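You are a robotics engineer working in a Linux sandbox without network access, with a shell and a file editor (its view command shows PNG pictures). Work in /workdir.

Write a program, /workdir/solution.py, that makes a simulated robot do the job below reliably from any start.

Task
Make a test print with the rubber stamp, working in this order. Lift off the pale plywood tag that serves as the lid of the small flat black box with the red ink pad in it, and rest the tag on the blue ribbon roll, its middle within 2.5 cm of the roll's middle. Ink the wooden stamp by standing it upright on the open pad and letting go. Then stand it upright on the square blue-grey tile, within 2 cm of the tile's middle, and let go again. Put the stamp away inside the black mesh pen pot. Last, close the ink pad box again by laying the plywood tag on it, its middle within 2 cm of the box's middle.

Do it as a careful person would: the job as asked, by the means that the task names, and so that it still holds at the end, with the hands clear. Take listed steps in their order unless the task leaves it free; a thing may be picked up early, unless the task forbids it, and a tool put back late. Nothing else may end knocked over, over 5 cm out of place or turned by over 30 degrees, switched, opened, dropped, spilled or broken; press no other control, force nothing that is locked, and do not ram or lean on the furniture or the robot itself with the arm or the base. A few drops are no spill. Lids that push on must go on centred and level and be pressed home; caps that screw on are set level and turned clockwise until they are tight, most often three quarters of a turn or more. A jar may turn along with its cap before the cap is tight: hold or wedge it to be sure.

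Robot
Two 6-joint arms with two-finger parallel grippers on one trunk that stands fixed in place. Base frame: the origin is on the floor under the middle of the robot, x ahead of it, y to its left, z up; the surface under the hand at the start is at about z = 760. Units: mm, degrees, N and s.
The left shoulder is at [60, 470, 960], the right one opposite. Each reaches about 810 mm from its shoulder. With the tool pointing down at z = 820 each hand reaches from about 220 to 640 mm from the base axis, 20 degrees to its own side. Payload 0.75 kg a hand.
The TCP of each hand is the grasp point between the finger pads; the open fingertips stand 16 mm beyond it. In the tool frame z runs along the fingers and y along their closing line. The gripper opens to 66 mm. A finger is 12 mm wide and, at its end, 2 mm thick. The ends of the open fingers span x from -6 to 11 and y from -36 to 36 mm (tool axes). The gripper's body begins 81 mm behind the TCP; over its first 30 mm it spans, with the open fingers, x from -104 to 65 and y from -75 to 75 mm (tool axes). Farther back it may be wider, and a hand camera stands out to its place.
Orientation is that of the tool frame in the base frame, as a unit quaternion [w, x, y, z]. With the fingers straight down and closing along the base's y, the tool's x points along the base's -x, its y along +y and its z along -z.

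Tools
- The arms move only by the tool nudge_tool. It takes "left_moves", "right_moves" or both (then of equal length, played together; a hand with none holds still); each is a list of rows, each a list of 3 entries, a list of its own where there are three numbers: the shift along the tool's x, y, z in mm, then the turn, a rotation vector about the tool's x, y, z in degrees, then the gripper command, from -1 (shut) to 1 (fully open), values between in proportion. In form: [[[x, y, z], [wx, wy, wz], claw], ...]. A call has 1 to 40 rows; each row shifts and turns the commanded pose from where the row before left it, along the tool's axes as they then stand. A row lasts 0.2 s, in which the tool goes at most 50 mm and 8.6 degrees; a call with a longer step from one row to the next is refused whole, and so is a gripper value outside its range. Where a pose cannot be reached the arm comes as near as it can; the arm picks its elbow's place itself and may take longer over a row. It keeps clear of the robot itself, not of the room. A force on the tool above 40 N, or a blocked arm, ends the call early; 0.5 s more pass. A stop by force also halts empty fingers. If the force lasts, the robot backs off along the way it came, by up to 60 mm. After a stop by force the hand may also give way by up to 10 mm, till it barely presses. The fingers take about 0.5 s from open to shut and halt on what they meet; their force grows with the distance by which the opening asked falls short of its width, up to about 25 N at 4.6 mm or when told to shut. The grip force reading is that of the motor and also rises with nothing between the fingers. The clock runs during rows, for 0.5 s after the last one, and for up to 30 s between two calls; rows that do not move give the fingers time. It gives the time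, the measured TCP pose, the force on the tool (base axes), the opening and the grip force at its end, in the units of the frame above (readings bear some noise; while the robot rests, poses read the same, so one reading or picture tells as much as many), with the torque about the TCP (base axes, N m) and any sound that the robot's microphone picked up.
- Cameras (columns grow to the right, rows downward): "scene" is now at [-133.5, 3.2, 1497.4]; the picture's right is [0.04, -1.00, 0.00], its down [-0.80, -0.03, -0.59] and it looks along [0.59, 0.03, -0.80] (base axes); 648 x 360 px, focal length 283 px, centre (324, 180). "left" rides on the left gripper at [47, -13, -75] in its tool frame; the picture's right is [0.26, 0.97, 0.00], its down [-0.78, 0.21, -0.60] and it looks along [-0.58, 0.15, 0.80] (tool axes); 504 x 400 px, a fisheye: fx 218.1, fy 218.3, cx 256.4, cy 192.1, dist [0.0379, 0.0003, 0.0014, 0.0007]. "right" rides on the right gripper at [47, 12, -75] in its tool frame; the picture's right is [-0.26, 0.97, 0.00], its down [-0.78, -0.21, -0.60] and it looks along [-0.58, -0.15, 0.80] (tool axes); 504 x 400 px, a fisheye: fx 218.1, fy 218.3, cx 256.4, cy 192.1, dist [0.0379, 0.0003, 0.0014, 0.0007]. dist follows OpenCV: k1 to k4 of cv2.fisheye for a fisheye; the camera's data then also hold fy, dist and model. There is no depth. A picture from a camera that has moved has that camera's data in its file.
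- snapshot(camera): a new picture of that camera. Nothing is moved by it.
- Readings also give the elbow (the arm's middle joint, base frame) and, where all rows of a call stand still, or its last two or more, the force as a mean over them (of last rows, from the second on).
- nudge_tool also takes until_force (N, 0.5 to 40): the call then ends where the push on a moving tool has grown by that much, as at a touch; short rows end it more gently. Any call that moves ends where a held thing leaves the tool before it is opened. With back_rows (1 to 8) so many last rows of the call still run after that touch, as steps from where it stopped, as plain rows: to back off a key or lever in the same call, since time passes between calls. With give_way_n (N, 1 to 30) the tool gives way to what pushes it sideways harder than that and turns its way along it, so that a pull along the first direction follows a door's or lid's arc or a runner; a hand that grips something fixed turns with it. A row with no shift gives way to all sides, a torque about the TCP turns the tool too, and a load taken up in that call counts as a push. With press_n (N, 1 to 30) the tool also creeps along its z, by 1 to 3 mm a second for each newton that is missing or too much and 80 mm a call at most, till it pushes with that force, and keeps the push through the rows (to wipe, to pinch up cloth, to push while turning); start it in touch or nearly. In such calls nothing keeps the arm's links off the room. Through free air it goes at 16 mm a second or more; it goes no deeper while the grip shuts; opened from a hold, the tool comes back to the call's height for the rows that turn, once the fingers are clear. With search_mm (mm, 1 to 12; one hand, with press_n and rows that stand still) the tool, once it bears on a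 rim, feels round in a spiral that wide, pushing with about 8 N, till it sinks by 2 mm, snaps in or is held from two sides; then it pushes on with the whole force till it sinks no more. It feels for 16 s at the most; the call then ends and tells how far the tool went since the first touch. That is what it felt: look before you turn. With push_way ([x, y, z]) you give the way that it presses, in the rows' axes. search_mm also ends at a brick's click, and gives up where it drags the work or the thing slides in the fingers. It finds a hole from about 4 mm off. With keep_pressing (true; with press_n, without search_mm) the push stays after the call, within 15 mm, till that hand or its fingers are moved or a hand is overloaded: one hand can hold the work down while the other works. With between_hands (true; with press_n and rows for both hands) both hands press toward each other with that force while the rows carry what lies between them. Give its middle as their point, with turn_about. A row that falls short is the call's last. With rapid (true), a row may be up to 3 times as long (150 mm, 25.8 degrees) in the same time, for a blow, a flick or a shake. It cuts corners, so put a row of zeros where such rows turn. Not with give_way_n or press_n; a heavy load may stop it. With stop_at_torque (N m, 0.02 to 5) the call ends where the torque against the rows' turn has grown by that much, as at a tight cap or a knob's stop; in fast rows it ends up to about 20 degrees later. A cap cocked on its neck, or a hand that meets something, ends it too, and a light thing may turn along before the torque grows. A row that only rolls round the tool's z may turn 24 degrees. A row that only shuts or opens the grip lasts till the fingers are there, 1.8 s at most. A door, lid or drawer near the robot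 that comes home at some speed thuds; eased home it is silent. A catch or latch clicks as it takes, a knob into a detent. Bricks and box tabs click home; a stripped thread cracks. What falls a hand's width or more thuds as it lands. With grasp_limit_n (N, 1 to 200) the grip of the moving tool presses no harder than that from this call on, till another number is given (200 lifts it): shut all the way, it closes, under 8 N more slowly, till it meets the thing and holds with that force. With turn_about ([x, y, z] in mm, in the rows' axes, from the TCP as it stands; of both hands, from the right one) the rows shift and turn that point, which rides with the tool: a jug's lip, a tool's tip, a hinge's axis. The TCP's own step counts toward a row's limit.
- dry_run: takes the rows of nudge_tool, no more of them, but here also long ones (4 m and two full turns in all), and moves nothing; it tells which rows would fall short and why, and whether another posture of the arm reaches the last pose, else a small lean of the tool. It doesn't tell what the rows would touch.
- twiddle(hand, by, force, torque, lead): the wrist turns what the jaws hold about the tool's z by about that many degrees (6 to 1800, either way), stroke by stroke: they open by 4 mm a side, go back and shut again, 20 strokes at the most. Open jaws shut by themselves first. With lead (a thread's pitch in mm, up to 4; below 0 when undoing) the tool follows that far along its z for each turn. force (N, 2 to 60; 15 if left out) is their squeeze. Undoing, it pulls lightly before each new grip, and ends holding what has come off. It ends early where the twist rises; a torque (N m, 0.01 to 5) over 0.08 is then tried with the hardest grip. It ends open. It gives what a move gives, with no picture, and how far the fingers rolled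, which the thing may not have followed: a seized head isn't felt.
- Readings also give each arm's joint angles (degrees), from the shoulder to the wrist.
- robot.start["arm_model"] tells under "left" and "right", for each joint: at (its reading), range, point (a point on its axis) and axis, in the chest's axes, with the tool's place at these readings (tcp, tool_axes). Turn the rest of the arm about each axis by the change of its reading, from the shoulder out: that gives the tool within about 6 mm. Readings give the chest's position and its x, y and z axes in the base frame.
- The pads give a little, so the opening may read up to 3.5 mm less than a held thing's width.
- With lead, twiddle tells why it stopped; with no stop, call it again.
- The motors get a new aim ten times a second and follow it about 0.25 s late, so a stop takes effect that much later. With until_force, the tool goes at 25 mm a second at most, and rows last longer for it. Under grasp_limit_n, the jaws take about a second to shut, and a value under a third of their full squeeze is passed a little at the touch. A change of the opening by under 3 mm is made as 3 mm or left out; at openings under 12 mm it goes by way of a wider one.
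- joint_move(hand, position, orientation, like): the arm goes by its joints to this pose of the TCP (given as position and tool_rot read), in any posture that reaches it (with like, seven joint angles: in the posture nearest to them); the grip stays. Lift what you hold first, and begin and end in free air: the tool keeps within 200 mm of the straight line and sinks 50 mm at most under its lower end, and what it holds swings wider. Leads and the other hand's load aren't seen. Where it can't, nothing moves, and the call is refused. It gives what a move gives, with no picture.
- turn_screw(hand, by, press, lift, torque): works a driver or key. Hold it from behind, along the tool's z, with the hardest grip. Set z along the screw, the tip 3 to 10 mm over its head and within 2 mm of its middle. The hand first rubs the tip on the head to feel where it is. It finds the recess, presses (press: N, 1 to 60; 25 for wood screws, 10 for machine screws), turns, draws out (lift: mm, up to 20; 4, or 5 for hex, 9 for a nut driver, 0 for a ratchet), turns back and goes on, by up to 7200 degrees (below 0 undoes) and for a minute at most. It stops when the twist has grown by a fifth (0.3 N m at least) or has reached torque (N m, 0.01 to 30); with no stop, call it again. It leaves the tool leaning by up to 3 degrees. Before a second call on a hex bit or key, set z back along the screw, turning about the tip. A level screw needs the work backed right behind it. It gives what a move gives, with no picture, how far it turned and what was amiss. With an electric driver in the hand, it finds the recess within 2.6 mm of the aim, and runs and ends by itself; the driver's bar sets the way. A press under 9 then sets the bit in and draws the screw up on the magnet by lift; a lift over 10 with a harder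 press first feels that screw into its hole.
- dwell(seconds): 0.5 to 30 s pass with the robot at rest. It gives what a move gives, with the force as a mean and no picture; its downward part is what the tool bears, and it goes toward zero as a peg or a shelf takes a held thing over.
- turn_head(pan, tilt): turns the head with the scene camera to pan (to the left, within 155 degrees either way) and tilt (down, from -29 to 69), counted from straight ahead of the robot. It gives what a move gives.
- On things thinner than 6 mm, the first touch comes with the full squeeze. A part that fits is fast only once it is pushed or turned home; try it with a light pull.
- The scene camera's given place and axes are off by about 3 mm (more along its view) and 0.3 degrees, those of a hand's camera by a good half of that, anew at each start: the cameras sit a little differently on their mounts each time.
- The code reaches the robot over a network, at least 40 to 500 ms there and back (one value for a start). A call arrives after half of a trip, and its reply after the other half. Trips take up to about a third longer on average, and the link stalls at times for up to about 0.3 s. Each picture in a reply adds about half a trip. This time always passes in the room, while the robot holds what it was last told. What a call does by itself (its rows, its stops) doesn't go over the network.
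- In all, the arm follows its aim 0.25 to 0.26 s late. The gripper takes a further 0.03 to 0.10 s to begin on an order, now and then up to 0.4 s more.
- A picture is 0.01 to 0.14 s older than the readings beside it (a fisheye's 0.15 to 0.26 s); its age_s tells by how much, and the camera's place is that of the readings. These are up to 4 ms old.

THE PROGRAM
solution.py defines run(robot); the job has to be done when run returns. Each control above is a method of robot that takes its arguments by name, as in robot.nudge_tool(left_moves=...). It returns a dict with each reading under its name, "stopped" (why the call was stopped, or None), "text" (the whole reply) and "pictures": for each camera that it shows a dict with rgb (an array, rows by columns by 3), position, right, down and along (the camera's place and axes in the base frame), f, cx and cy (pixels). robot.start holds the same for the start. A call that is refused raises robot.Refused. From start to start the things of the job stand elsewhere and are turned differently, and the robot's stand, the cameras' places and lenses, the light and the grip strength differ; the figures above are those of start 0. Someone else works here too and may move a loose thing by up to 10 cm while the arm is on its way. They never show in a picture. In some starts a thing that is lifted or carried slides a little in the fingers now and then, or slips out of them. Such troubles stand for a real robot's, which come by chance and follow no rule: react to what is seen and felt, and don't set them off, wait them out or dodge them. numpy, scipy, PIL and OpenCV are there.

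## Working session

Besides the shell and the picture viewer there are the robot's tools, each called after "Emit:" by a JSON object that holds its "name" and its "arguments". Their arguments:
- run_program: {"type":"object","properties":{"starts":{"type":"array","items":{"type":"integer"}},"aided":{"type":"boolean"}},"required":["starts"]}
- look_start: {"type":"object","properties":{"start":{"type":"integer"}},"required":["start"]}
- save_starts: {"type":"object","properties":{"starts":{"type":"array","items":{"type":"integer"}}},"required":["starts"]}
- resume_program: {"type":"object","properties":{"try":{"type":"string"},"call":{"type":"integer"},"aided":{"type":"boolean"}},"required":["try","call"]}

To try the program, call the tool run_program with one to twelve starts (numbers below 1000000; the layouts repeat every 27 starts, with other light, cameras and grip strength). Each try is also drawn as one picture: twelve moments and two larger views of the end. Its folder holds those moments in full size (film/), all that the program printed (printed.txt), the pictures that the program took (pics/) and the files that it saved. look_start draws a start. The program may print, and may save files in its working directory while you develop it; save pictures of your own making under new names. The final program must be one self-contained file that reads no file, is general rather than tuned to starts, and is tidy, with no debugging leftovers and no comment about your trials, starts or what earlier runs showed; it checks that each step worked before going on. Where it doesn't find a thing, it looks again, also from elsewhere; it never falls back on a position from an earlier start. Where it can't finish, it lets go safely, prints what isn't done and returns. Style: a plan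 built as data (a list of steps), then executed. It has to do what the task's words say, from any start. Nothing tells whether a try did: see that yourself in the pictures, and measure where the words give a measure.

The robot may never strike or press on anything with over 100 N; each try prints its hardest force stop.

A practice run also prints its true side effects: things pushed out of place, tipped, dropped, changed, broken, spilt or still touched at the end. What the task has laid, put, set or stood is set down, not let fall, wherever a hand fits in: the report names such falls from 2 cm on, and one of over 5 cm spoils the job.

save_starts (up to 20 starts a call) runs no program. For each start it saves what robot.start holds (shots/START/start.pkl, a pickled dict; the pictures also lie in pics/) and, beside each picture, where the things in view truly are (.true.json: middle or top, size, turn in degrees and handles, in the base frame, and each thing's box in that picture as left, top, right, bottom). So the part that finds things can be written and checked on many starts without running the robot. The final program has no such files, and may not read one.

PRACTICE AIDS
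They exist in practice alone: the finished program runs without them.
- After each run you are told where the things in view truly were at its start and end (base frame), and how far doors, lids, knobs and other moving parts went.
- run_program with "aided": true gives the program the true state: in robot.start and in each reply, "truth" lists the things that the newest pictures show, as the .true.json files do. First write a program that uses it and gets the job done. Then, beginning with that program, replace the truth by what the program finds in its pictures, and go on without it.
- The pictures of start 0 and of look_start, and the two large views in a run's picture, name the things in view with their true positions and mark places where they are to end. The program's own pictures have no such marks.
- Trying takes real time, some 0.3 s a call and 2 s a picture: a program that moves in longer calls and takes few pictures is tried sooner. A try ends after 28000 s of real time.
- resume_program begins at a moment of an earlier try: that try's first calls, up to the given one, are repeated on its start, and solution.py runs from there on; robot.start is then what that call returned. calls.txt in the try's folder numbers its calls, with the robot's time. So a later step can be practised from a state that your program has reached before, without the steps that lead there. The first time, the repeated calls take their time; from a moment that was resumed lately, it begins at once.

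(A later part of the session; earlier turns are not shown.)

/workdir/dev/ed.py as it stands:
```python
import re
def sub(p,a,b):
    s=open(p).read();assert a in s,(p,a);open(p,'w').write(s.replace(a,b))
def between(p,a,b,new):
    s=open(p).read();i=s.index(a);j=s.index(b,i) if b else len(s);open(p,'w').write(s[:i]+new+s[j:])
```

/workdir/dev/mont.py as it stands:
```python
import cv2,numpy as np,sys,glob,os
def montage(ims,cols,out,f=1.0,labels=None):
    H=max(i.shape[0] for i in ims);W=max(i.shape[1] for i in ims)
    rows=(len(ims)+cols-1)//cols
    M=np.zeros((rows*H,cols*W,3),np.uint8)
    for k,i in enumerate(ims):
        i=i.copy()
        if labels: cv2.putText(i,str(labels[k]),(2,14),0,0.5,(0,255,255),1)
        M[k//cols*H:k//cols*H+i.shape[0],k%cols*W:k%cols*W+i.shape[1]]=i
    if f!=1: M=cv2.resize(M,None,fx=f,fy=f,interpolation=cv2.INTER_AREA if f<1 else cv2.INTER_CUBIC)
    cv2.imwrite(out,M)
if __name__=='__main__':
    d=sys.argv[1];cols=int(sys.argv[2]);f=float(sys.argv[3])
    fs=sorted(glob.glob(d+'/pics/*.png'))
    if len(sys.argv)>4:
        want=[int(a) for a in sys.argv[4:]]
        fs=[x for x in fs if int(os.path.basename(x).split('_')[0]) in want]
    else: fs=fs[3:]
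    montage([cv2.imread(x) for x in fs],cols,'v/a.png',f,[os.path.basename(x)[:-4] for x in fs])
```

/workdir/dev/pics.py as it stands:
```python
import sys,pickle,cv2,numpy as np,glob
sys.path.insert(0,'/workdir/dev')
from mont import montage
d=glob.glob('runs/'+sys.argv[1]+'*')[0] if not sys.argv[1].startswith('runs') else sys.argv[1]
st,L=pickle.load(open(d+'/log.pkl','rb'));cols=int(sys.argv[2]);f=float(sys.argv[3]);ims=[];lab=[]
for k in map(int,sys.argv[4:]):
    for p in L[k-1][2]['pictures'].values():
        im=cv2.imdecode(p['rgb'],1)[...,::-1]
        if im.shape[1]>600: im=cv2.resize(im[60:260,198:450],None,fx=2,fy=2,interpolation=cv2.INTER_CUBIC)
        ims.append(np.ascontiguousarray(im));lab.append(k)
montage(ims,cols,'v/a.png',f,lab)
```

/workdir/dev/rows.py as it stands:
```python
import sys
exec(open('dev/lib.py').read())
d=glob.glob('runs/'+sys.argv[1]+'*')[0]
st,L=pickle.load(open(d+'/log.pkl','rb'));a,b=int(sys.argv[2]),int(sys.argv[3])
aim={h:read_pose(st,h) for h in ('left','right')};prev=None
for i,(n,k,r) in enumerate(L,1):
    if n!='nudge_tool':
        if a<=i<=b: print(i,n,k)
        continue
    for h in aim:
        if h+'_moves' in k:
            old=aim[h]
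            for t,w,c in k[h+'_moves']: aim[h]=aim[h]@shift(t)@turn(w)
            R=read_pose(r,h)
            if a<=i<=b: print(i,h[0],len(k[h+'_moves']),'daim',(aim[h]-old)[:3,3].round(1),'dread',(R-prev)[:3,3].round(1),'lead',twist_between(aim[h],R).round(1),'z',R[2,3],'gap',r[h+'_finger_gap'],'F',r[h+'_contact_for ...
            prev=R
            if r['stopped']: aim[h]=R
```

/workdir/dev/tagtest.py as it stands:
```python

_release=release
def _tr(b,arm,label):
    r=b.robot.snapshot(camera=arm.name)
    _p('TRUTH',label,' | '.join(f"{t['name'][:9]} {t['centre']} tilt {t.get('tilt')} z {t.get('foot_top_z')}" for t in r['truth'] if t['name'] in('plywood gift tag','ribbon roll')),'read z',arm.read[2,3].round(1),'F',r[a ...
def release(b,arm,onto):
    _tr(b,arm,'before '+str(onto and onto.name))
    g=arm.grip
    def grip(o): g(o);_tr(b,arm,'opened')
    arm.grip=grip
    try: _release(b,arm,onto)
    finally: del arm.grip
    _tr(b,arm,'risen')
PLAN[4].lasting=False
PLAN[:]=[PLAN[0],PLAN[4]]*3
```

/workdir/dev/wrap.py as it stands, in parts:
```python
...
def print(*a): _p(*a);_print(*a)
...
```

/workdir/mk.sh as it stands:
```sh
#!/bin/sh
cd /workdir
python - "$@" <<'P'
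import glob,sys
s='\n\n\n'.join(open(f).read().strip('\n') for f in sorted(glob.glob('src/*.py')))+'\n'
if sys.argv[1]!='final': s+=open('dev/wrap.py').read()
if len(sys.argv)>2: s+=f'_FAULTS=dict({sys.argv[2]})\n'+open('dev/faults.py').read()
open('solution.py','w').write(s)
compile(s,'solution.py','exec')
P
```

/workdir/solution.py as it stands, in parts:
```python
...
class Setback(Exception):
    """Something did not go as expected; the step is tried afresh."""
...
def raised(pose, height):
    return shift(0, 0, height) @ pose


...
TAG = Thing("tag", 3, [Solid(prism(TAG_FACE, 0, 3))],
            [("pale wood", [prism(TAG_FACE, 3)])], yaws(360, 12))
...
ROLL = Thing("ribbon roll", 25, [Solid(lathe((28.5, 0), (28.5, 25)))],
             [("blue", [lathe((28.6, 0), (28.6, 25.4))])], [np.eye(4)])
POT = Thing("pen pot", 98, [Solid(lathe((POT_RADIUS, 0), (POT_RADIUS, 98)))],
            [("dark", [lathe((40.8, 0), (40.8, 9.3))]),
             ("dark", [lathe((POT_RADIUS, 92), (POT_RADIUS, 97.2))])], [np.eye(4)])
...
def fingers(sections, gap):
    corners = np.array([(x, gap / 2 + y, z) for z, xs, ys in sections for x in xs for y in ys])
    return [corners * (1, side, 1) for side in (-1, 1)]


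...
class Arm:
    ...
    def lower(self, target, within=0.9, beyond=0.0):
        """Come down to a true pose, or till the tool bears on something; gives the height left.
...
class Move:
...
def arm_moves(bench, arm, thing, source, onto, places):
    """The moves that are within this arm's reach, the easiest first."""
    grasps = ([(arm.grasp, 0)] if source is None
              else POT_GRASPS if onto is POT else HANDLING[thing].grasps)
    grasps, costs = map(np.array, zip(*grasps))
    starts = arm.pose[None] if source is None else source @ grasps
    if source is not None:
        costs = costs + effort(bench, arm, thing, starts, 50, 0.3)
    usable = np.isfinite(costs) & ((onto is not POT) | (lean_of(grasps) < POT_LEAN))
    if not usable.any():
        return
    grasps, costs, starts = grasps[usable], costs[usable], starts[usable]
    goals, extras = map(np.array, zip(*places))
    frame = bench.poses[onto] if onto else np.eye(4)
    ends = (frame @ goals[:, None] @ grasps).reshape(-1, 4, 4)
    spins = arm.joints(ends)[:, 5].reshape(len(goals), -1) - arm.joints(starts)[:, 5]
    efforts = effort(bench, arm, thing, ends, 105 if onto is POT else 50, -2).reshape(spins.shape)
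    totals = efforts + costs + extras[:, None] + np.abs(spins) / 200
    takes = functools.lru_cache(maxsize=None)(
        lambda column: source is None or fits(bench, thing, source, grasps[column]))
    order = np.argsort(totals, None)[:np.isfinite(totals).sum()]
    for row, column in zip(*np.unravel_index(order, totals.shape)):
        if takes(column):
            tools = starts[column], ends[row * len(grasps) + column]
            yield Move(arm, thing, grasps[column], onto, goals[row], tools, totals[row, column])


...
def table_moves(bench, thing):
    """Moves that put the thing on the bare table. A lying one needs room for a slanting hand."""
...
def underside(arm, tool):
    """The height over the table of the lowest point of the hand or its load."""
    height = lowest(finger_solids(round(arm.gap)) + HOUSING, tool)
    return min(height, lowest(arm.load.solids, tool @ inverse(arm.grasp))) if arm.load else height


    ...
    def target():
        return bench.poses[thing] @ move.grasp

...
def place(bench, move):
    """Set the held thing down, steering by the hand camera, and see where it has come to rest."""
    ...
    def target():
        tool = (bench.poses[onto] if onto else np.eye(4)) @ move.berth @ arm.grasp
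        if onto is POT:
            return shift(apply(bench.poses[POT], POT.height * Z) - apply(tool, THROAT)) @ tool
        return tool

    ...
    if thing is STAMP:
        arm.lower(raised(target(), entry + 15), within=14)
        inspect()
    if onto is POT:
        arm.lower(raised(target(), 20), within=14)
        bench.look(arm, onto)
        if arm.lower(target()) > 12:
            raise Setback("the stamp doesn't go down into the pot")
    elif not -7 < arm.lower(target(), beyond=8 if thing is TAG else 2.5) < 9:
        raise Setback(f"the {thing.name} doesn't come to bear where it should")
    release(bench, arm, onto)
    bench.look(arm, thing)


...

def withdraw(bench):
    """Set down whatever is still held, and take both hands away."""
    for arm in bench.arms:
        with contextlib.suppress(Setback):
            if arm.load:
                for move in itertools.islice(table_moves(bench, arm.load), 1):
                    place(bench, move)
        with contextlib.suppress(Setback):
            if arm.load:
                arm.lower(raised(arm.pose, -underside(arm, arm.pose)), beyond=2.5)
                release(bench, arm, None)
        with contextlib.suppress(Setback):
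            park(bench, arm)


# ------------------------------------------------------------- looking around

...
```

Emit:
{"name": "run_program", "arguments": {"starts": [311,55,58,61], "aided": true}}

```text
start 311: the program ran to its end; ended at 55 s after 47 calls; force stops 0; side effects: tag is still touched; picture: runs/024_start311/film.png
truly, at the start (base frame, mm): plywood gift tag middle [430.0, -50.0, 776.0], turned 0.0 degrees; ribbon roll middle [269.0, 87.0, 772.0], turned 150.0 degrees; rubber stamp middle [267.0, -93.0, 792.0], turned -90.0 degrees; ink pad middle [430.0, -50.0, 767.0], turned 0.0 degrees; drip tile middle [485.0, -227.0, 763.0], turned 154.0 degrees; pen pot middle [379.0, 76.0, 809.0], turned -48.0 degrees; ribbon end middle [241.0, 83.0, 773.0], its own corners [[244.0, 102.0, 760.0], [244.0, 65.0, 760.0], [245.0, 65.0, 785.0], [244.0, 102.0, 785.0]], 18% lying open; ribbon offcut middle [576.0, -298.0, 761.0], its own corners [[560.0, -288.0, 762.0], [566.0, -308.0, 762.0], [590.0, -303.0, 761.0], [588.0, -295.0, 761.0]], 100% lying open; sponge middle [545.0, -380.0, 776.0]
truly, at the end (base frame, mm): plywood gift tag middle [266.0, 80.0, 793.0], turned 71.0 degrees; ribbon roll middle [269.0, 88.0, 772.0], turned 150.0 degrees; rubber stamp middle [267.0, -93.0, 792.0], turned -90.0 degrees; ink pad middle [430.0, -52.0, 767.0], turned 1.0 degrees; drip tile middle [485.0, -227.0, 763.0], turned 154.0 degrees; pen pot middle [379.0, 76.0, 809.0], turned -48.0 degrees; ribbon end middle [241.0, 84.0, 773.0], its own corners [[244.0, 103.0, 760.0], [244.0, 66.0, 760.0], [246.0, 67.0, 785.0], [244.0, 103.0, 785.0]], 19% lying open; glued petal middle [589.0, 538.0, 954.0], its own corners [[596.0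, 546.0, 949.0], [581.0, 548.0, 963.0], [579.0, 531.0, 962.0], [595.0, 529.0, 949.0]], 82% lying open; glued petal middle [601.0, 511.0, 954.0], its own corners [[598.0, 521.0, 948.0], [589.0, 509.0, 963.0], [603.0, 499.0, 963.0], [612.0, 513.0, 950.0]], 84% lying open; glued petal middle [597.0, 535.0, 965.0], its own corners [[600.0, 543.0, 958.0], [593.0, 543.0, 977.0], [593.0, 527.0, 977.0], [600.0, 527.0, 958.0]], 44% lying open; flower heart middle [526.0, 379.0, 766.0], turned -7.0 degrees; glued petal middle [615.0, 516.0, 966.0], its own corners [[607.0, 519.0, 958.0], [606.0, 513.0, 978.0], [623.0, 512.0, 979.0], [624.0, 518.0, 959.0]], 40% lying open; glued petal middle [626.0, 509.0, 955.0], its own corners [[616.0, 512.0, 950.0], [621.0, 497.0, 964.0], [637.0, 503.0, 965.0], [632.0, 518.0, 951.0]], 81% lying open; glued petal middle [605.0, 561.0, 954.0], its own corners [[615.0, 558.0, 949.0], [608.0, 573.0, 962.0], [593.0, 566.0, 962.0], [600.0, 551.0, 949.0]], 83% lying open; glued petal middle [616.0, 555.0, 966.0], its own corners [[624.0, 552.0, 959.0], [623.0, 558.0, 979.0], [607.0, 558.0, 978.0], [608.0, 551.0, 958.0]], 39% lying open; finished flower middle [621.0, 535.0, 868.0], turned -90.0 degrees
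^^^^^^^^^^^^^^^^^^^^^^^^^^^^^^^^^^
  File "solution.py", line 1412, in _tr
    _p('TRUTH',label,' | '.join(f"{t['name'][:9]} {t['centre']} tilt {t.get('tilt')} z {t.get('foot_top_z')}" for t in r['truth'] if t['name'] in('plywood gift tag','ribbon roll')),'read z',arm.read[2,3].round(1),'F',r[arm.name+'_contact_force'])
                                                                                                                                                                                                                         ~^^^^^^^^^^^^^^^^^^^^^^^^^^^
KeyError: 'right_contact_force'

start 55: the program ran to its end; ended at 106 s after 79 calls; force stops 0; side effects: roll blue tipped; roll blue was pushed out of place; tag is still touched; picture: runs/024_start55/film.png
truly, at the start (base frame, mm): plywood gift tag middle [430.0, -50.0, 776.0], turned 0.0 degrees; ribbon roll middle [260.0, 37.0, 772.0], turned -167.0 degrees; rubber stamp middle [273.0, -156.0, 792.0], turned -90.0 degrees; ink pad middle [430.0, -50.0, 767.0], turned 0.0 degrees; drip tile middle [410.0, -278.0, 763.0], turned 90.0 degrees; pen pot middle [422.0, 104.0, 809.0], turned -2.0 degrees; ribbon end middle [242.0, 15.0, 773.0], its own corners [[232.0, 31.0, 760.0], [257.0, 4.0, 760.0], [257.0, 4.0, 785.0], [232.0, 31.0, 785.0]], 18% lying open
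truly, at the end (base frame, mm): plywood gift tag middle [275.0, 41.0, 793.0], turned 14.0 degrees; ribbon roll middle [260.0, 38.0, 788.0], turned -162.0 degrees; rubber stamp middle [273.0, -156.0, 792.0], turned -90.0 degrees; ink pad middle [428.0, -57.0, 767.0], turned -2.0 degrees; drip tile middle [410.0, -278.0, 763.0], turned 90.0 degrees; pen pot middle [422.0, 104.0, 809.0], turned -2.0 degrees; ribbon end middle [249.0, 17.0, 801.0], its own corners [[231.0, 30.0, 799.0], [252.0, 6.0, 782.0], [270.0, 9.0, 799.0], [248.0, 33.0, 817.0]], 65% lying open; glued petal middle [589.0, 538.0, 954.0], its own corners [[596.0, 546.0, 949.0], [581.0, 547.0, 963.0], [579.0, 531.0, 962.0], [595.0, 529.0, 949.0]], 82% lying open; glued petal middle [601.0, 511.0, 954.0], its own corners [[598.0, 521.0, 948.0], [589.0, 509.0, 963.0], [603.0, 499.0, 963.0], [612.0, 512.0, 950.0]], 84% lying open; glued petal middle [597.0, 535.0, 965.0], its own corners [[600.0, 543.0, 958.0], [593.0, 543.0, 977.0], [593.0, 527.0, 977.0], [600.0, 527.0, 958.0]], 44% lying open; flower heart middle [526.0, 379.0, 766.0], turned -7.0 degrees; glued petal middle [615.0, 516.0, 966.0], its own corners [[607.0, 519.0, 958.0], [606.0, 513.0, 978.0], [623.0, 512.0, 979.0], [624.0, 518.0, 959.0]], 40% lying open; glued petal middle [605.0, 561.0, 954.0], its own corners [[615.0, 558.0, 949.0], [608.0, 573.0, 962.0], [593.0, 566.0, 962.0], [600.0, 551.0, 949.0]], 83% lying open; glued petal middle [616.0, 555.0, 966.0], its own corners [[625.0, 551.0, 959.0], [624.0, 558.0, 979.0], [607.0, 557.0, 978.0], [608.0, 551.0, 958.0]], 39% lying open; ribbon flower middle [618.0, 144.0, 775.0], turned -90.0 degrees; finished flower middle [621.0, 535.0, 868.0], turned -90.0 degrees
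Setback: the tag slipped out of the fingers
^^^^^^^^^^^^^^^^^^^^^^^^^^^^^^^^^^
  File "solution.py", line 1412, in _tr
    _p('TRUTH',label,' | '.join(f"{t['name'][:9]} {t['centre']} tilt {t.get('tilt')} z {t.get('foot_top_z')}" for t in r['truth'] if t['name'] in('plywood gift tag','ribbon roll')),'read z',arm.read[2,3].round(1),'F',r[arm.name+'_contact_force'])
                                                                                                                                                                                                                         ~^^^^^^^^^^^^^^^^^^^^^^^^^^^
KeyError: 'right_contact_force'

start 58: the program ran to its end; ended at 82 s after 74 calls; force stops 0; side effects: tag is still touched; picture: runs/024_start58/film.png
truly, at the start (base frame, mm): plywood gift tag middle [430.0, 0.0, 776.0], turned 0.0 degrees; ribbon roll middle [269.0, 128.0, 772.0], turned -149.0 degrees; rubber stamp middle [274.0, -156.0, 792.0], turned -90.0 degrees; ink pad middle [430.0, 0.0, 767.0], turned 0.0 degrees; drip tile middle [411.0, -110.0, 763.0], turned 109.0 degrees; pen pot middle [453.0, 97.0, 809.0], turned -27.0 degrees; ribbon end middle [259.0, 102.0, 773.0], its own corners [[244.0, 113.0, 760.0], [277.0, 96.0, 760.0], [277.0, 96.0, 785.0], [244.0, 113.0, 785.0]], 18% lying open; ribbon offcut middle [576.0, -249.0, 761.0], its own corners [[560.0, -239.0, 762.0], [565.0, -258.0, 762.0], [590.0, -253.0, 761.0], [588.0, -245.0, 761.0]], 100% lying open; sponge middle [545.0, -330.0, 776.0]; ribbon flower middle [618.0, 194.0, 775.0], turned -90.0 degrees; flower heart middle [526.0, 429.0, 766.0], turned -7.0 degrees; flower heart middle [566.0, 398.0, 766.0], turned 0.0 degrees
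truly, at the end (base frame, mm): plywood gift tag middle [260.0, 147.0, 795.0], turned -67.0 degrees; rubber stamp middle [274.0, -156.0, 792.0], turned -90.0 degrees; ink pad middle [430.0, 2.0, 767.0], turned -1.0 degrees; drip tile middle [411.0, -110.0, 763.0], turned 109.0 degrees; pen pot middle [453.0, 97.0, 809.0], turned -27.0 degrees; sponge middle [545.0, -330.0, 776.0]; flower heart middle [526.0, 429.0, 766.0], turned -7.0 degrees; flower heart middle [566.0, 398.0, 766.0], turned 0.0 degrees; ribbon flower middle [618.0, 194.0, 775.0], turned -90.0 degrees; glue gun plug middle [570.0, -650.0, 803.0], turned -90.0 degrees; hot glue stick middle [658.0, -345.0, 767.0], turned 0.0 degrees; hot glue stick middle [672.0, -345.0, 767.0], turned 0.0 degrees
Setback: the tag doesn't come to bear where it should
Setback: the tag has turned in the fingers
^^^^^^^^^^^^^^^^^^^^^^^^^^^^^^^^^^^
  File "solution.py", line 1412, in _tr
    _p('TRUTH',label,' | '.join(f"{t['name'][:9]} {t['centre']} tilt {t.get('tilt')} z {t.get('foot_top_z')}" for t in r['truth'] if t['name'] in('plywood gift tag','ribbon roll')),'read z',arm.read[2,3].round(1),'F',r[arm.name+'_contact_force'])
                                                                                                                                                                                                                         ~^^^^^^^^^^^^^^^^^^^^^^^^^^^
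KeyError: 'left_contact_force'

start 61: the program ran to its end; ended at 70 s after 53 calls; force stops 0; side effects: roll blue tipped; roll blue was pushed out of place; tag is still touched; roll blue end is still touched; picture: runs/024_start61/film.png
truly, at the start (base frame, mm): plywood gift tag middle [430.0, 50.0, 776.0], turned 0.0 degrees; ribbon roll middle [269.0, 42.0, 772.0], turned 5.0 degrees; rubber stamp middle [241.0, -89.0, 792.0], turned -90.0 degrees; ink pad middle [430.0, 50.0, 767.0], turned 0.0 degrees; drip tile middle [368.0, -144.0, 763.0], turned 18.0 degrees; pen pot middle [352.0, 261.0, 809.0], turned -14.0 degrees; ribbon end middle [289.0, 61.0, 773.0], its own corners [[298.0, 44.0, 760.0], [276.0, 74.0, 760.0], [276.0, 74.0, 785.0], [298.0, 44.0, 785.0]], 17% lying open; sponge middle [545.0, -280.0, 776.0]; ribbon offcut middle [576.0, -198.0, 761.0], its own corners [[560.0, -188.0, 762.0], [566.0, -208.0, 762.0], [590.0, -203.0, 761.0], [588.0, -195.0, 761.0]], 100% lying open
truly, at the end (base frame, mm): plywood gift tag middle [289.0, 34.0, 791.0], turned -20.0 degrees; ribbon roll middle [272.0, 41.0, 788.0], turned 12.0 degrees; rubber stamp middle [241.0, -89.0, 792.0], turned -90.0 degrees; ink pad middle [430.0, 52.0, 767.0], turned 1.0 degrees; drip tile middle [368.0, -144.0, 763.0], turned 18.0 degrees; pen pot middle [352.0, 261.0, 809.0], turned -14.0 degrees; sponge middle [545.0, -280.0, 776.0]; glue gun plug middle [570.0, -600.0, 803.0], turned -90.0 degrees; ribbon flower middle [618.0, 244.0, 775.0], turned -90.0 degrees; hot glue stick middle [658.0, -295.0, 767.0], turned 0.0 degrees
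^^^^^^^^^^^^^^^^^^^^^^^^^^^^^^^^^^^
  File "solution.py", line 1412, in _tr
    _p('TRUTH',label,' | '.join(f"{t['name'][:9]} {t['centre']} tilt {t.get('tilt')} z {t.get('foot_top_z')}" for t in r['truth'] if t['name'] in('plywood gift tag','ribbon roll')),'read z',arm.read[2,3].round(1),'F',r[arm.name+'_contact_force'])
                                                                                                                                                                                                                         ~^^^^^^^^^^^^^^^^^^^^^^^^^^^
KeyError: 'left_contact_force'
```

```bash
cd /workdir && for s in 311 55 58 61; do echo == $s; grep -E "load|lower|Setback|look.*ribbon" runs/024_start$s/dbg.txt | sed -n '3,7p' | cut -c1-170; done; python dev/rows.py 024_start61 30 53 | grep -v dry_run| cut -c1-170; python dev/rows.py 024_start311 30 53 | grep -v dry_run| cut -c1-170
```

```text
== 311
[30]  load tag:129/162 gap 48.9 grasp [-24.   -0.2  14.9] z [ -0.5   0.9 -57.3]
[30]  look right ribbon roll ribb:53/62 pen :136/143 ink :87/142 x1 err [-0.1  0.2  2.8  1.   1.1 -4.5] [270.5  86.5 760. ] y-4 l0
[43]   lower [-0.6 -0.   0.2  0.2 -0.5  0.1] lead [3.1 0.7 9.8]
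[46]   lower [ 0.7  2.7 19.7  0.6 -0.4 -0.2] lead [ 3.8  3.4 18.5]
== 55
[28] Setback: the tag slipped out of the fingers
[42]   lower [ 0.4  0.3 10.9  1.  -0.5 -0. ] lead [ 1.2  3.8 10.1]
[51]   lower [ 0.4  0.   0.3  0.8 -0.5  0.3] lead [1.6 3.1 9.6]
[56]  load tag:128/135 gap 48.8 grasp [28.7 -0.3 16. ] z [  8.5   1.4 -56.6]
[56]  look right ribbon roll ribb:118/139 ink :186/230 stam:132/160 x1 err [ 2.  11.4  1.4 -0.3 -3.4  0.9] [264.2  41.6 760. ] y-6 l0
== 58
[28]  load tag:152/164 gap 48.7 grasp [-26.7  -0.2  16.1] z [ 11.7   0.3 -56.1]
[28]  look left ribbon roll ribb:130/143 pen :149/155 x1 err [-8.6  8.1  5.2 -0.5  3.2  1.4] [259.7 130.5 760. ] y-2 l0
[49]   lower [ 0.7 -2.4 -7.3 -1.4 -1.1  0.2] lead [ 3.  -4.2 13.6]
[49] Setback: the tag doesn't come to bear where it should
[52]  load tag:174/177 gap 48.7 grasp [-19.7  -0.3   6.5] z [-32.7   1.2 -47. ]
== 61
[30]  load tag:128/132 gap 48.8 grasp [28.3 -0.5 15.7] z [  8.2   0.3 -56.7]
[30]  look left ribbon roll ribb:147/153 tile:20/45 pen :197/207 ink :209/261 x1 err [ 0.7  2.7  2.9 -0.6  0.3  1.5] [271.   43.3 760. ] y-5 l0
[41]   lower [ 0.  -1.   1.2 -0.4 -0.7 -0.1] lead [ 3.2 -3.2  8.3]
[52]   lower [ 1.5 -0.6  5.4 -2.2 -2.2  0.3] lead [16.8 -8.8 28. ]
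30 snapshot {'camera': 'left'}
31 l 5 daim [ -4.5 -70.6 -12.9] dread [ -4.7 -71.1  -0.4] lead [ 1.9  2.5  2.4  0.1 -0.4  0.2] z 850.2 gap 48.8 F [-7.9, 18.9, 0.5] 
33 l 5 daim [ -1.7  -2.2 -25. ] dread [ -0.4  -4.6 -22.5] lead [ 3.2  0.1  4.9 -0.  -0.4  0.1] z 827.7 gap 48.8 F [-0.3, 2.2, 5.3] 
35 l 4 daim [ -1.4   1.9 -18.9] dread [ -1.1  -0.2 -17.1] lead [ 3.5 -2.1  6.7 -0.3 -0.7  0.2] z 810.6 gap 48.8 F [2.0, -4.1, 5.7] 
37 l 3 daim [-0.3  2.  -7.8] dread [-0.8  1.3 -7.9] lead [ 3.  -2.8  6.6 -0.3 -0.6  0. ] z 802.7 gap 48.8 F [3.1, -3.8, 6.3] 
39 l 2 daim [ 0.1  0.3 -2.7] dread [-0.1  0.2 -3. ] lead [ 2.8 -2.9  6.3 -0.3 -0.6 -0.1] z 799.7 gap 48.8 F [1.5, -2.0, 6.6] 
41 l 2 daim [ 0.1  0.1 -2.7] dread [ 0.5 -0.2 -0.7] lead [ 3.2 -3.2  8.3 -0.4 -0.7 -0.1] z 799.0 gap 48.8 F [1.1, -4.6, 8.7] 
42 snapshot {'camera': 'left'}
44 l 3 daim [  0.  -0. -13.] dread [ 5.3 -2.3 -4.7] lead [ 8.5 -5.5 16.6 -1.3 -1.3 -0.2] z 794.3 gap 48.8 F [3.4, -3.8, 15.8] 
46 l 3 daim [-4.8  2.1 -8.3] dread [ 1.5 -0.7 -2.8] lead [14.8 -8.3 22.2 -2.1 -1.9  0.1] z 791.5 gap 48.8 F [9.4, -10.2, 16.6] 
48 l 3 daim [ -6.1   2.7 -11.5] dread [ -5.2   2.8 -10.9] lead [15.7 -8.2 22.8 -2.1 -1.9  0.3] z 780.6 gap 48.8 F [9.5, -11.4, 20.3] 
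50 l 2 daim [-0.6  0.1 -2.7] dread [-0.1 -0.1 -0.1] lead [16.2 -8.4 25.4 -2.3 -2.   0.2] z 780.5 gap 48.8 F [8.2, -7.7, 21.8] 
52 l 2 daim [-0.6  0.1 -2.7] dread [ 0.  -0.3 -0.1] lead [16.8 -8.8 28.  -2.3 -2.1  0.3] z 780.4 gap 48.8 F [8.9, -6.3, 24.7] 
53 snapshot {'camera': 'left'}
30 snapshot {'camera': 'right'}
31 r 4 daim [ 23.7 -23.9  11.6] dread [ 20.8 -26.9  -4.7] lead [ -0.3  -4.1 -18.3  -2.2   0.3   0.3] z 841.5 gap 48.9 F [11.2, 30.5, -1.6] 
33 r 5 daim [ -1.4  -0.6 -43.3] dread [  1.8   4.8 -18.7] lead [ 2.9  1.3  6.3  0.3 -0.5  0. ] z 822.8 gap 48.9 F [1.4, 2.6, 4.4] 
35 r 3 daim [ -2.1  -2.7 -14.7] dread [ -1.3  -3.  -14.6] lead [ 3.8  1.   6.4  0.3 -0.5  0. ] z 808.2 gap 48.9 F [2.3, 5.2, 4.8] 
37 r 2 daim [-0.8  0.  -6.1] dread [-0.3 -0.6 -6.5] lead [ 4.3  0.4  6.1  0.3 -0.5  0.1] z 801.7 gap 48.9 F [1.2, 4.7, 5.1] 
39 r 2 daim [-0.2  0.2 -2.7] dread [-1.1  0.4 -2.4] lead [ 3.4  0.6  6.4  0.3 -0.5  0.1] z 799.3 gap 48.9 F [2.2, 4.9, 4.2] 
41 r 2 daim [ 0.   0.  -2.7] dread [-0.3  0.  -1.9] lead [ 3.1  0.6  7.2  0.3 -0.5  0.1] z 797.4 gap 48.9 F [-1.0, -2.9, 8.2] 
43 r 2 daim [ 0.   0.  -2.7] dread [ 0.   0.2 -0.1] lead [ 3.1  0.7  9.8  0.3 -0.5  0.1] z 797.3 gap 48.9 F [-1.0, -4.1, 10.1] 
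44 snapshot {'camera': 'right'}
46 r 3 daim [ -0.    0.  -12.2] dread [ 0.7  2.7 -3.5] lead [ 3.8  3.4 18.5  0.6 -0.4 -0.2] z 793.8 gap 48.9 F [-1.1, -3.0, 16.8] 
47 snapshot {'camera': 'right'}
```

```bash
cd /workdir && python - <<'E'
import glob,re,numpy as np
H={'ribbon':[],'ink':[]}
for d in sorted(glob.glob('runs/01[12369]_*/dbg.txt')):
    onto=None;last=None
    for l in open(d):
        m=re.search(r'PLAN \w+ (\w+) -> (\w+)',l)
        if m: onto=m[2] if m[1]=='tag' else None
        m=re.search(r'lower \[(.*?)\] lead \[(.*?)\]',l)
        if m: last=(float(m[1].split()[2]),float(m[2].split()[2]))
        if ' grip 57' in l and onto in H: H[onto].append(last)
for k,v in H.items(): print(k,np.sort(np.array(v)[:,0]))
E
head -16 runs/024_start55/dbg.txt | tail -13 | cut -c1-200; python dev/pics.py 024_start55 3 1 26 29 32
```

```text
ribbon [-3.2 -0.6 -0.4 -0.1  0.1  0.1  0.1  0.3  0.4  0.4  0.4  0.6  0.6  0.6
  0.6  0.6  0.8  0.8  0.8  0.9  1.   1.   1.1  1.1  1.4  1.5  1.7  1.8
  2.4  3.   4.7]
ink [-1.6 -1.2 -1.1 -1.1 -0.9 -0.9 -0.7 -0.5 -0.5 -0.5 -0.5 -0.3 -0.2 -0.2
 -0.2 -0.1 -0.   0.3  0.8  0.9  1.   1.1  1.1  1.3  1.7  1.8  2.   2.3
  2.3]
[6] PLAN right tag -> ribbon roll cost 0.4 grasp [-23.5   0.   15.5] lean 0 [-0. -9. 25.] y90 l0
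[10]  look right tag tile:144/144 pen :166/207 tag:176/177 ink :138/235 x5 err [ 5.   9.5 -0.2 -1.2 -3.1  0. ] [436.1 -45.2 775. ] y0 l0
[16]   lower [ 0.3 -0.1  5.3  0.4 -0.3  0. ] lead [0.7 3.4 7.2]
[17]  look right tag tile:108/122 pen :36/54 tag:175/177 ink :149/216 x1 err [ 4.7  9.4 -1.1 -1.1 -2.9  0.5] [435.5 -44.8 775. ] y0 l0
[25]   lower [ 0.6 -0.7  0.4  0.6 -0.3  0.2] lead [2.3 1.8 7.2]
[26]  look right tag tile:51/55 pen :29/31 tag:176/177 ink :102/151 x1 err [ 5.1  8.7 -0.2 -0.8 -2.5  0.3] [435.9 -45.7 775. ] y0 l0
[27]   grip 0 48.8 [413.2 -46.1 791.2]
[28] STOPPED stopped in row 7 (right hand): the held thing left the tool; the commanded pose is now the measured one
[28] Setback: the tag slipped out of the fingers
[29]   grip 25.0 24.8 [409.6 -50.5 831.3]
[30] handnote ribb? [265.4  39.6 760. ] y-3 l0 | tag [428.2 -49.6 775. ] y-3 l0
[32] survey ribb [265.4  39.6 760. ] y-3 l0 | tile [ 417.2 -270.3  760. ] y1 l0 | pen  [427.5 106.5 760. ] y-6 l0 | ink  [436.2 -45.4 760.1] y0 l0 | stam [ 277.3 -153.9  760. ] y86 l0
[32] PLAN right tag -> ribbon roll cost 0.2 grasp [28.2  0.  16.5] lean 8 [ 8.7  2.3 25. ] y15 l0
```

```bash
cd /workdir && cat > /tmp/e3.py <<'E'
import sys;sys.path.insert(0,'dev')
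from ed import sub,between
A,B,C,D,E,F,G=['src/'+n+'.py' for n in 'a_geometry b_things c_vision d_arm e_bench f_planning g_moves'.split()]
sub(G,'''    elif not -7 < arm.lower(target(), beyond=8 if thing is TAG else 2.5) < 9:
        raise Setback(f"the {thing.name} doesn't come to bear where it should")
''','''    else:
        # On the roll the tag is held by its overhang, so it is not pressed down there.
        beyond = 0 if onto is ROLL else 8 if thing is TAG else 2.5
        if not -7 < arm.lower(target(), beyond=beyond) < 9:
            raise Setback(f"the {thing.name} doesn't come to bear where it should")
''')
between(G,'def withdraw(bench):','# ------------------------------------------------------------- looking','''def set_aside(bench, arm):
    """Put what the hand holds on a bare part of the table."""
    move = arm.load and next(table_moves(bench, arm.load), None)
    if move:
        place(bench, move)


def set_down(bench, arm):
    """Put what the hand holds straight down, however it sits in the fingers."""
    if arm.load:
        arm.lower(raised(arm.pose, -underside(arm, arm.pose)), beyond=2.5)
        release(bench, arm, None)


def withdraw(bench):
    """Leave both hands empty and out of the way."""
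    for arm, action in itertools.product(bench.arms, (set_aside, park, set_down, park)):
        with contextlib.suppress(Setback):
            action(bench, arm)


''')
sub(F,'''105 if onto is POT else 50, -2).reshape(spins.shape)
    totals = efforts + costs''','''105 if onto is POT else 50, -4.5)
    totals = efforts.reshape(spins.shape) + costs''')
sub('dev/tagtest.py',""",'F',r[arm.name+'_contact_force']""",'')
E
python /tmp/e3.py; ./mk.sh dev && cat dev/tagtest.py >> solution.py
```

```text
(no output)
```

Emit:
{"name": "run_program", "arguments": {"starts": [311,55,58,61], "aided": true}}

```text
start 311: the program ran to its end; ended at 342 s after 286 calls; force stops 0; side effects: none; picture: runs/025_start311/film.png
truly, at the start (base frame, mm): plywood gift tag middle [430.0, -50.0, 776.0], turned 0.0 degrees; ribbon roll middle [269.0, 87.0, 772.0], turned 150.0 degrees; rubber stamp middle [267.0, -93.0, 792.0], turned -90.0 degrees; ink pad middle [430.0, -50.0, 767.0], turned 0.0 degrees; drip tile middle [485.0, -227.0, 763.0], turned 154.0 degrees; pen pot middle [379.0, 76.0, 809.0], turned -48.0 degrees; ribbon end middle [241.0, 83.0, 773.0], its own corners [[244.0, 102.0, 760.0], [244.0, 65.0, 760.0], [245.0, 65.0, 785.0], [244.0, 102.0, 785.0]], 18% lying open; ribbon offcut middle [576.0, -298.0, 761.0], its own corners [[560.0, -288.0, 762.0], [566.0, -308.0, 762.0], [590.0, -303.0, 761.0], [588.0, -295.0, 761.0]], 100% lying open; sponge middle [545.0, -380.0, 776.0]
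truly, at the end (base frame, mm): plywood gift tag middle [430.0, -62.0, 776.0], turned 6.0 degrees; ribbon roll middle [269.0, 87.0, 772.0], turned 150.0 degrees; rubber stamp middle [267.0, -93.0, 792.0], turned -90.0 degrees; ink pad middle [431.0, -61.0, 767.0], turned 6.0 degrees; drip tile middle [485.0, -227.0, 763.0], turned 154.0 degrees; pen pot middle [379.0, 76.0, 809.0], turned -48.0 degrees; glued petal middle [589.0, 538.0, 954.0], its own corners [[596.0, 546.0, 949.0], [581.0, 548.0, 963.0], [579.0, 531.0, 962.0], [595.0, 529.0, 949.0]], 82% lying open; glued petal middle [601.0, 511.0, 954.0], its own corners [[598.0, 521.0, 948.0], [589.0, 509.0, 963.0], [603.0, 499.0, 963.0], [612.0, 513.0, 950.0]], 84% lying open; glued petal middle [597.0, 535.0, 965.0], its own corners [[600.0, 543.0, 958.0], [593.0, 543.0, 977.0], [593.0, 527.0, 977.0], [600.0, 527.0, 958.0]], 44% lying open; flower heart middle [526.0, 379.0, 766.0], turned -7.0 degrees; sponge middle [545.0, -380.0, 776.0]; glued petal middle [615.0, 516.0, 966.0], its own corners [[607.0, 519.0, 958.0], [606.0, 513.0, 978.0], [623.0, 512.0, 979.0], [624.0, 518.0, 959.0]], 40% lying open; glued petal middle [626.0, 509.0, 955.0], its own corners [[616.0, 512.0, 950.0], [621.0, 497.0, 964.0], [637.0, 503.0, 965.0], [632.0, 518.0, 951.0]], 81% lying open; glued petal middle [605.0, 561.0, 954.0], its own corners [[615.0, 558.0, 949.0], [608.0, 573.0, 962.0], [593.0, 566.0, 962.0], [600.0, 551.0, 949.0]], 83% lying open; glued petal middle [616.0, 555.0, 966.0], its own corners [[624.0, 552.0, 959.0], [623.0, 558.0, 979.0], [607.0, 558.0, 978.0], [608.0, 551.0, 958.0]], 39% lying open; finished flower middle [621.0, 535.0, 868.0], turned -90.0 degrees
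Done: lift the tag off the box and rest it on the ribbon roll
Done: close the box with the tag
Done: lift the tag off the box and rest it on the ribbon roll
Done: close the box with the tag
Done: lift the tag off the box and rest it on the ribbon roll
Done: close the box with the tag

start 55: the program ran to its end; ended at 424 s after 308 calls; force stops 0; side effects: none; picture: runs/025_start55/film.png
truly, at the start (base frame, mm): plywood gift tag middle [430.0, -50.0, 776.0], turned 0.0 degrees; ribbon roll middle [260.0, 37.0, 772.0], turned -167.0 degrees; rubber stamp middle [273.0, -156.0, 792.0], turned -90.0 degrees; ink pad middle [430.0, -50.0, 767.0], turned 0.0 degrees; drip tile middle [410.0, -278.0, 763.0], turned 90.0 degrees; pen pot middle [422.0, 104.0, 809.0], turned -2.0 degrees; ribbon end middle [242.0, 15.0, 773.0], its own corners [[232.0, 31.0, 760.0], [257.0, 4.0, 760.0], [257.0, 4.0, 785.0], [232.0, 31.0, 785.0]], 18% lying open
truly, at the end (base frame, mm): plywood gift tag middle [426.0, -59.0, 776.0], turned -2.0 degrees; ribbon roll middle [260.0, 37.0, 772.0], turned -167.0 degrees; rubber stamp middle [273.0, -156.0, 792.0], turned -90.0 degrees; ink pad middle [427.0, -59.0, 767.0], turned -2.0 degrees; drip tile middle [410.0, -278.0, 763.0], turned 90.0 degrees; pen pot middle [422.0, 104.0, 809.0], turned -2.0 degrees; glued petal middle [589.0, 538.0, 954.0], its own corners [[596.0, 546.0, 949.0], [581.0, 547.0, 963.0], [579.0, 531.0, 962.0], [595.0, 529.0, 949.0]], 82% lying open; glued petal middle [601.0, 511.0, 954.0], its own corners [[598.0, 521.0, 948.0], [589.0, 509.0, 963.0], [603.0, 499.0, 963.0], [612.0, 512.0, 950.0]], 84% lying open; glued petal middle [597.0, 535.0, 965.0], its own corners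 [[600.0, 543.0, 958.0], [593.0, 543.0, 977.0], [593.0, 527.0, 977.0], [600.0, 527.0, 958.0]], 44% lying open; flower heart middle [526.0, 379.0, 766.0], turned -7.0 degrees; sponge middle [545.0, -380.0, 776.0]; glued petal middle [615.0, 516.0, 966.0], its own corners [[607.0, 519.0, 958.0], [606.0, 513.0, 978.0], [623.0, 512.0, 979.0], [624.0, 518.0, 959.0]], 40% lying open; glued petal middle [605.0, 561.0, 954.0], its own corners [[615.0, 558.0, 949.0], [608.0, 573.0, 962.0], [593.0, 566.0, 962.0], [600.0, 551.0, 949.0]], 83% lying open; glued petal middle [616.0, 555.0, 966.0], its own corners [[625.0, 551.0, 959.0], [624.0, 558.0, 979.0], [607.0, 557.0, 978.0], [608.0, 551.0, 958.0]], 39% lying open; finished flower middle [621.0, 535.0, 868.0], turned -90.0 degrees; glued petal middle [636.0, 535.0, 967.0], its own corners [[633.0, 527.0, 959.0], [639.0, 527.0, 979.0], [638.0, 543.0, 979.0], [633.0, 543.0, 959.0]], 38% lying open
Done: lift the tag off the box and rest it on the ribbon roll
Done: close the box with the tag
Done: lift the tag off the box and rest it on the ribbon roll
Done: close the box with the tag
Done: lift the tag off the box and rest it on the ribbon roll
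Setback: the tag slipped out of the fingers
Done: close the box with the tag

start 58: the program ran to its end; ended at 529 s after 419 calls; force stops 0; side effects: none; picture: runs/025_start58/film.png
truly, at the start (base frame, mm): plywood gift tag middle [430.0, 0.0, 776.0], turned 0.0 degrees; ribbon roll middle [269.0, 128.0, 772.0], turned -149.0 degrees; rubber stamp middle [274.0, -156.0, 792.0], turned -90.0 degrees; ink pad middle [430.0, 0.0, 767.0], turned 0.0 degrees; drip tile middle [411.0, -110.0, 763.0], turned 109.0 degrees; pen pot middle [453.0, 97.0, 809.0], turned -27.0 degrees; ribbon end middle [259.0, 102.0, 773.0], its own corners [[244.0, 113.0, 760.0], [277.0, 96.0, 760.0], [277.0, 96.0, 785.0], [244.0, 113.0, 785.0]], 18% lying open; ribbon offcut middle [576.0, -249.0, 761.0], its own corners [[560.0, -239.0, 762.0], [565.0, -258.0, 762.0], [590.0, -253.0, 761.0], [588.0, -245.0, 761.0]], 100% lying open; sponge middle [545.0, -330.0, 776.0]; ribbon flower middle [618.0, 194.0, 775.0], turned -90.0 degrees; flower heart middle [526.0, 429.0, 766.0], turned -7.0 degrees; flower heart middle [566.0, 398.0, 766.0], turned 0.0 degrees
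truly, at the end (base frame, mm): plywood gift tag middle [429.0, 8.0, 776.0], turned 177.0 degrees; ribbon roll middle [269.0, 130.0, 772.0], turned -147.0 degrees; rubber stamp middle [274.0, -156.0, 792.0], turned -90.0 degrees; ink pad middle [428.0, 8.0, 767.0], turned -4.0 degrees; drip tile middle [411.0, -110.0, 763.0], turned 109.0 degrees; pen pot middle [453.0, 97.0, 809.0], turned -27.0 degrees; flower heart middle [526.0, 429.0, 766.0], turned -7.0 degrees; sponge middle [545.0, -330.0, 776.0]; flower heart middle [566.0, 398.0, 766.0], turned 0.0 degrees; ribbon end middle [260.0, 104.0, 773.0], its own corners [[245.0, 115.0, 760.0], [278.0, 98.0, 760.0], [278.0, 99.0, 785.0], [245.0, 115.0, 785.0]], 17% lying open; hot glue stick middle [658.0, -345.0, 767.0], turned 0.0 degrees; hot glue stick middle [672.0, -345.0, 767.0], turned 0.0 degrees; glue stick tray middle [680.0, -345.0, 768.0], turned -90.0 degrees; hot glue stick middle [686.0, -345.0, 767.0], turned 0.0 degrees
Setback: the tag slipped out of the fingers
Done: lift the tag off the box and rest it on the ribbon roll
Done: close the box with the tag
Done: lift the tag off the box and rest it on the ribbon roll
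Setback: there is no room to put the tag down
Done: close the box with the tag
Setback: the tag slipped out of the fingers
Done: lift the tag off the box and rest it on the ribbon roll
Setback: the left arm can't get any lower
Done: close the box with the tag

start 61: the program ran to its end; ended at 378 s after 273 calls; force stops 0; side effects: none; picture: runs/025_start61/film.png
truly, at the start (base frame, mm): plywood gift tag middle [430.0, 50.0, 776.0], turned 0.0 degrees; ribbon roll middle [269.0, 42.0, 772.0], turned 5.0 degrees; rubber stamp middle [241.0, -89.0, 792.0], turned -90.0 degrees; ink pad middle [430.0, 50.0, 767.0], turned 0.0 degrees; drip tile middle [368.0, -144.0, 763.0], turned 18.0 degrees; pen pot middle [352.0, 261.0, 809.0], turned -14.0 degrees; ribbon end middle [289.0, 61.0, 773.0], its own corners [[298.0, 44.0, 760.0], [276.0, 74.0, 760.0], [276.0, 74.0, 785.0], [298.0, 44.0, 785.0]], 17% lying open; sponge middle [545.0, -280.0, 776.0]; ribbon offcut middle [576.0, -198.0, 761.0], its own corners [[560.0, -188.0, 762.0], [566.0, -208.0, 762.0], [590.0, -203.0, 761.0], [588.0, -195.0, 761.0]], 100% lying open
truly, at the end (base frame, mm): plywood gift tag middle [422.0, 68.0, 776.0], turned 8.0 degrees; ribbon roll middle [270.0, 41.0, 772.0], turned 4.0 degrees; rubber stamp middle [241.0, -89.0, 792.0], turned -90.0 degrees; ink pad middle [423.0, 68.0, 767.0], turned 7.0 degrees; drip tile middle [368.0, -144.0, 763.0], turned 18.0 degrees; pen pot middle [352.0, 261.0, 809.0], turned -14.0 degrees; flower heart middle [526.0, 479.0, 766.0], turned -7.0 degrees; sponge middle [545.0, -280.0, 776.0]; flower heart middle [566.0, 448.0, 766.0], turned 0.0 degrees; glue gun plug middle [570.0, -600.0, 803.0],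 turned -90.0 degrees; ribbon offcut middle [576.0, -198.0, 761.0], its own corners [[560.0, -188.0, 762.0], [566.0, -208.0, 762.0], [590.0, -203.0, 761.0], [588.0, -195.0, 761.0]], 100% lying open; hot glue stick middle [658.0, -295.0, 767.0], turned 0.0 degrees
Done: lift the tag off the box and rest it on the ribbon roll
Done: close the box with the tag
Done: lift the tag off the box and rest it on the ribbon roll
Done: close the box with the tag
Done: lift the tag off the box and rest it on the ribbon roll
Done: close the box with the tag
```

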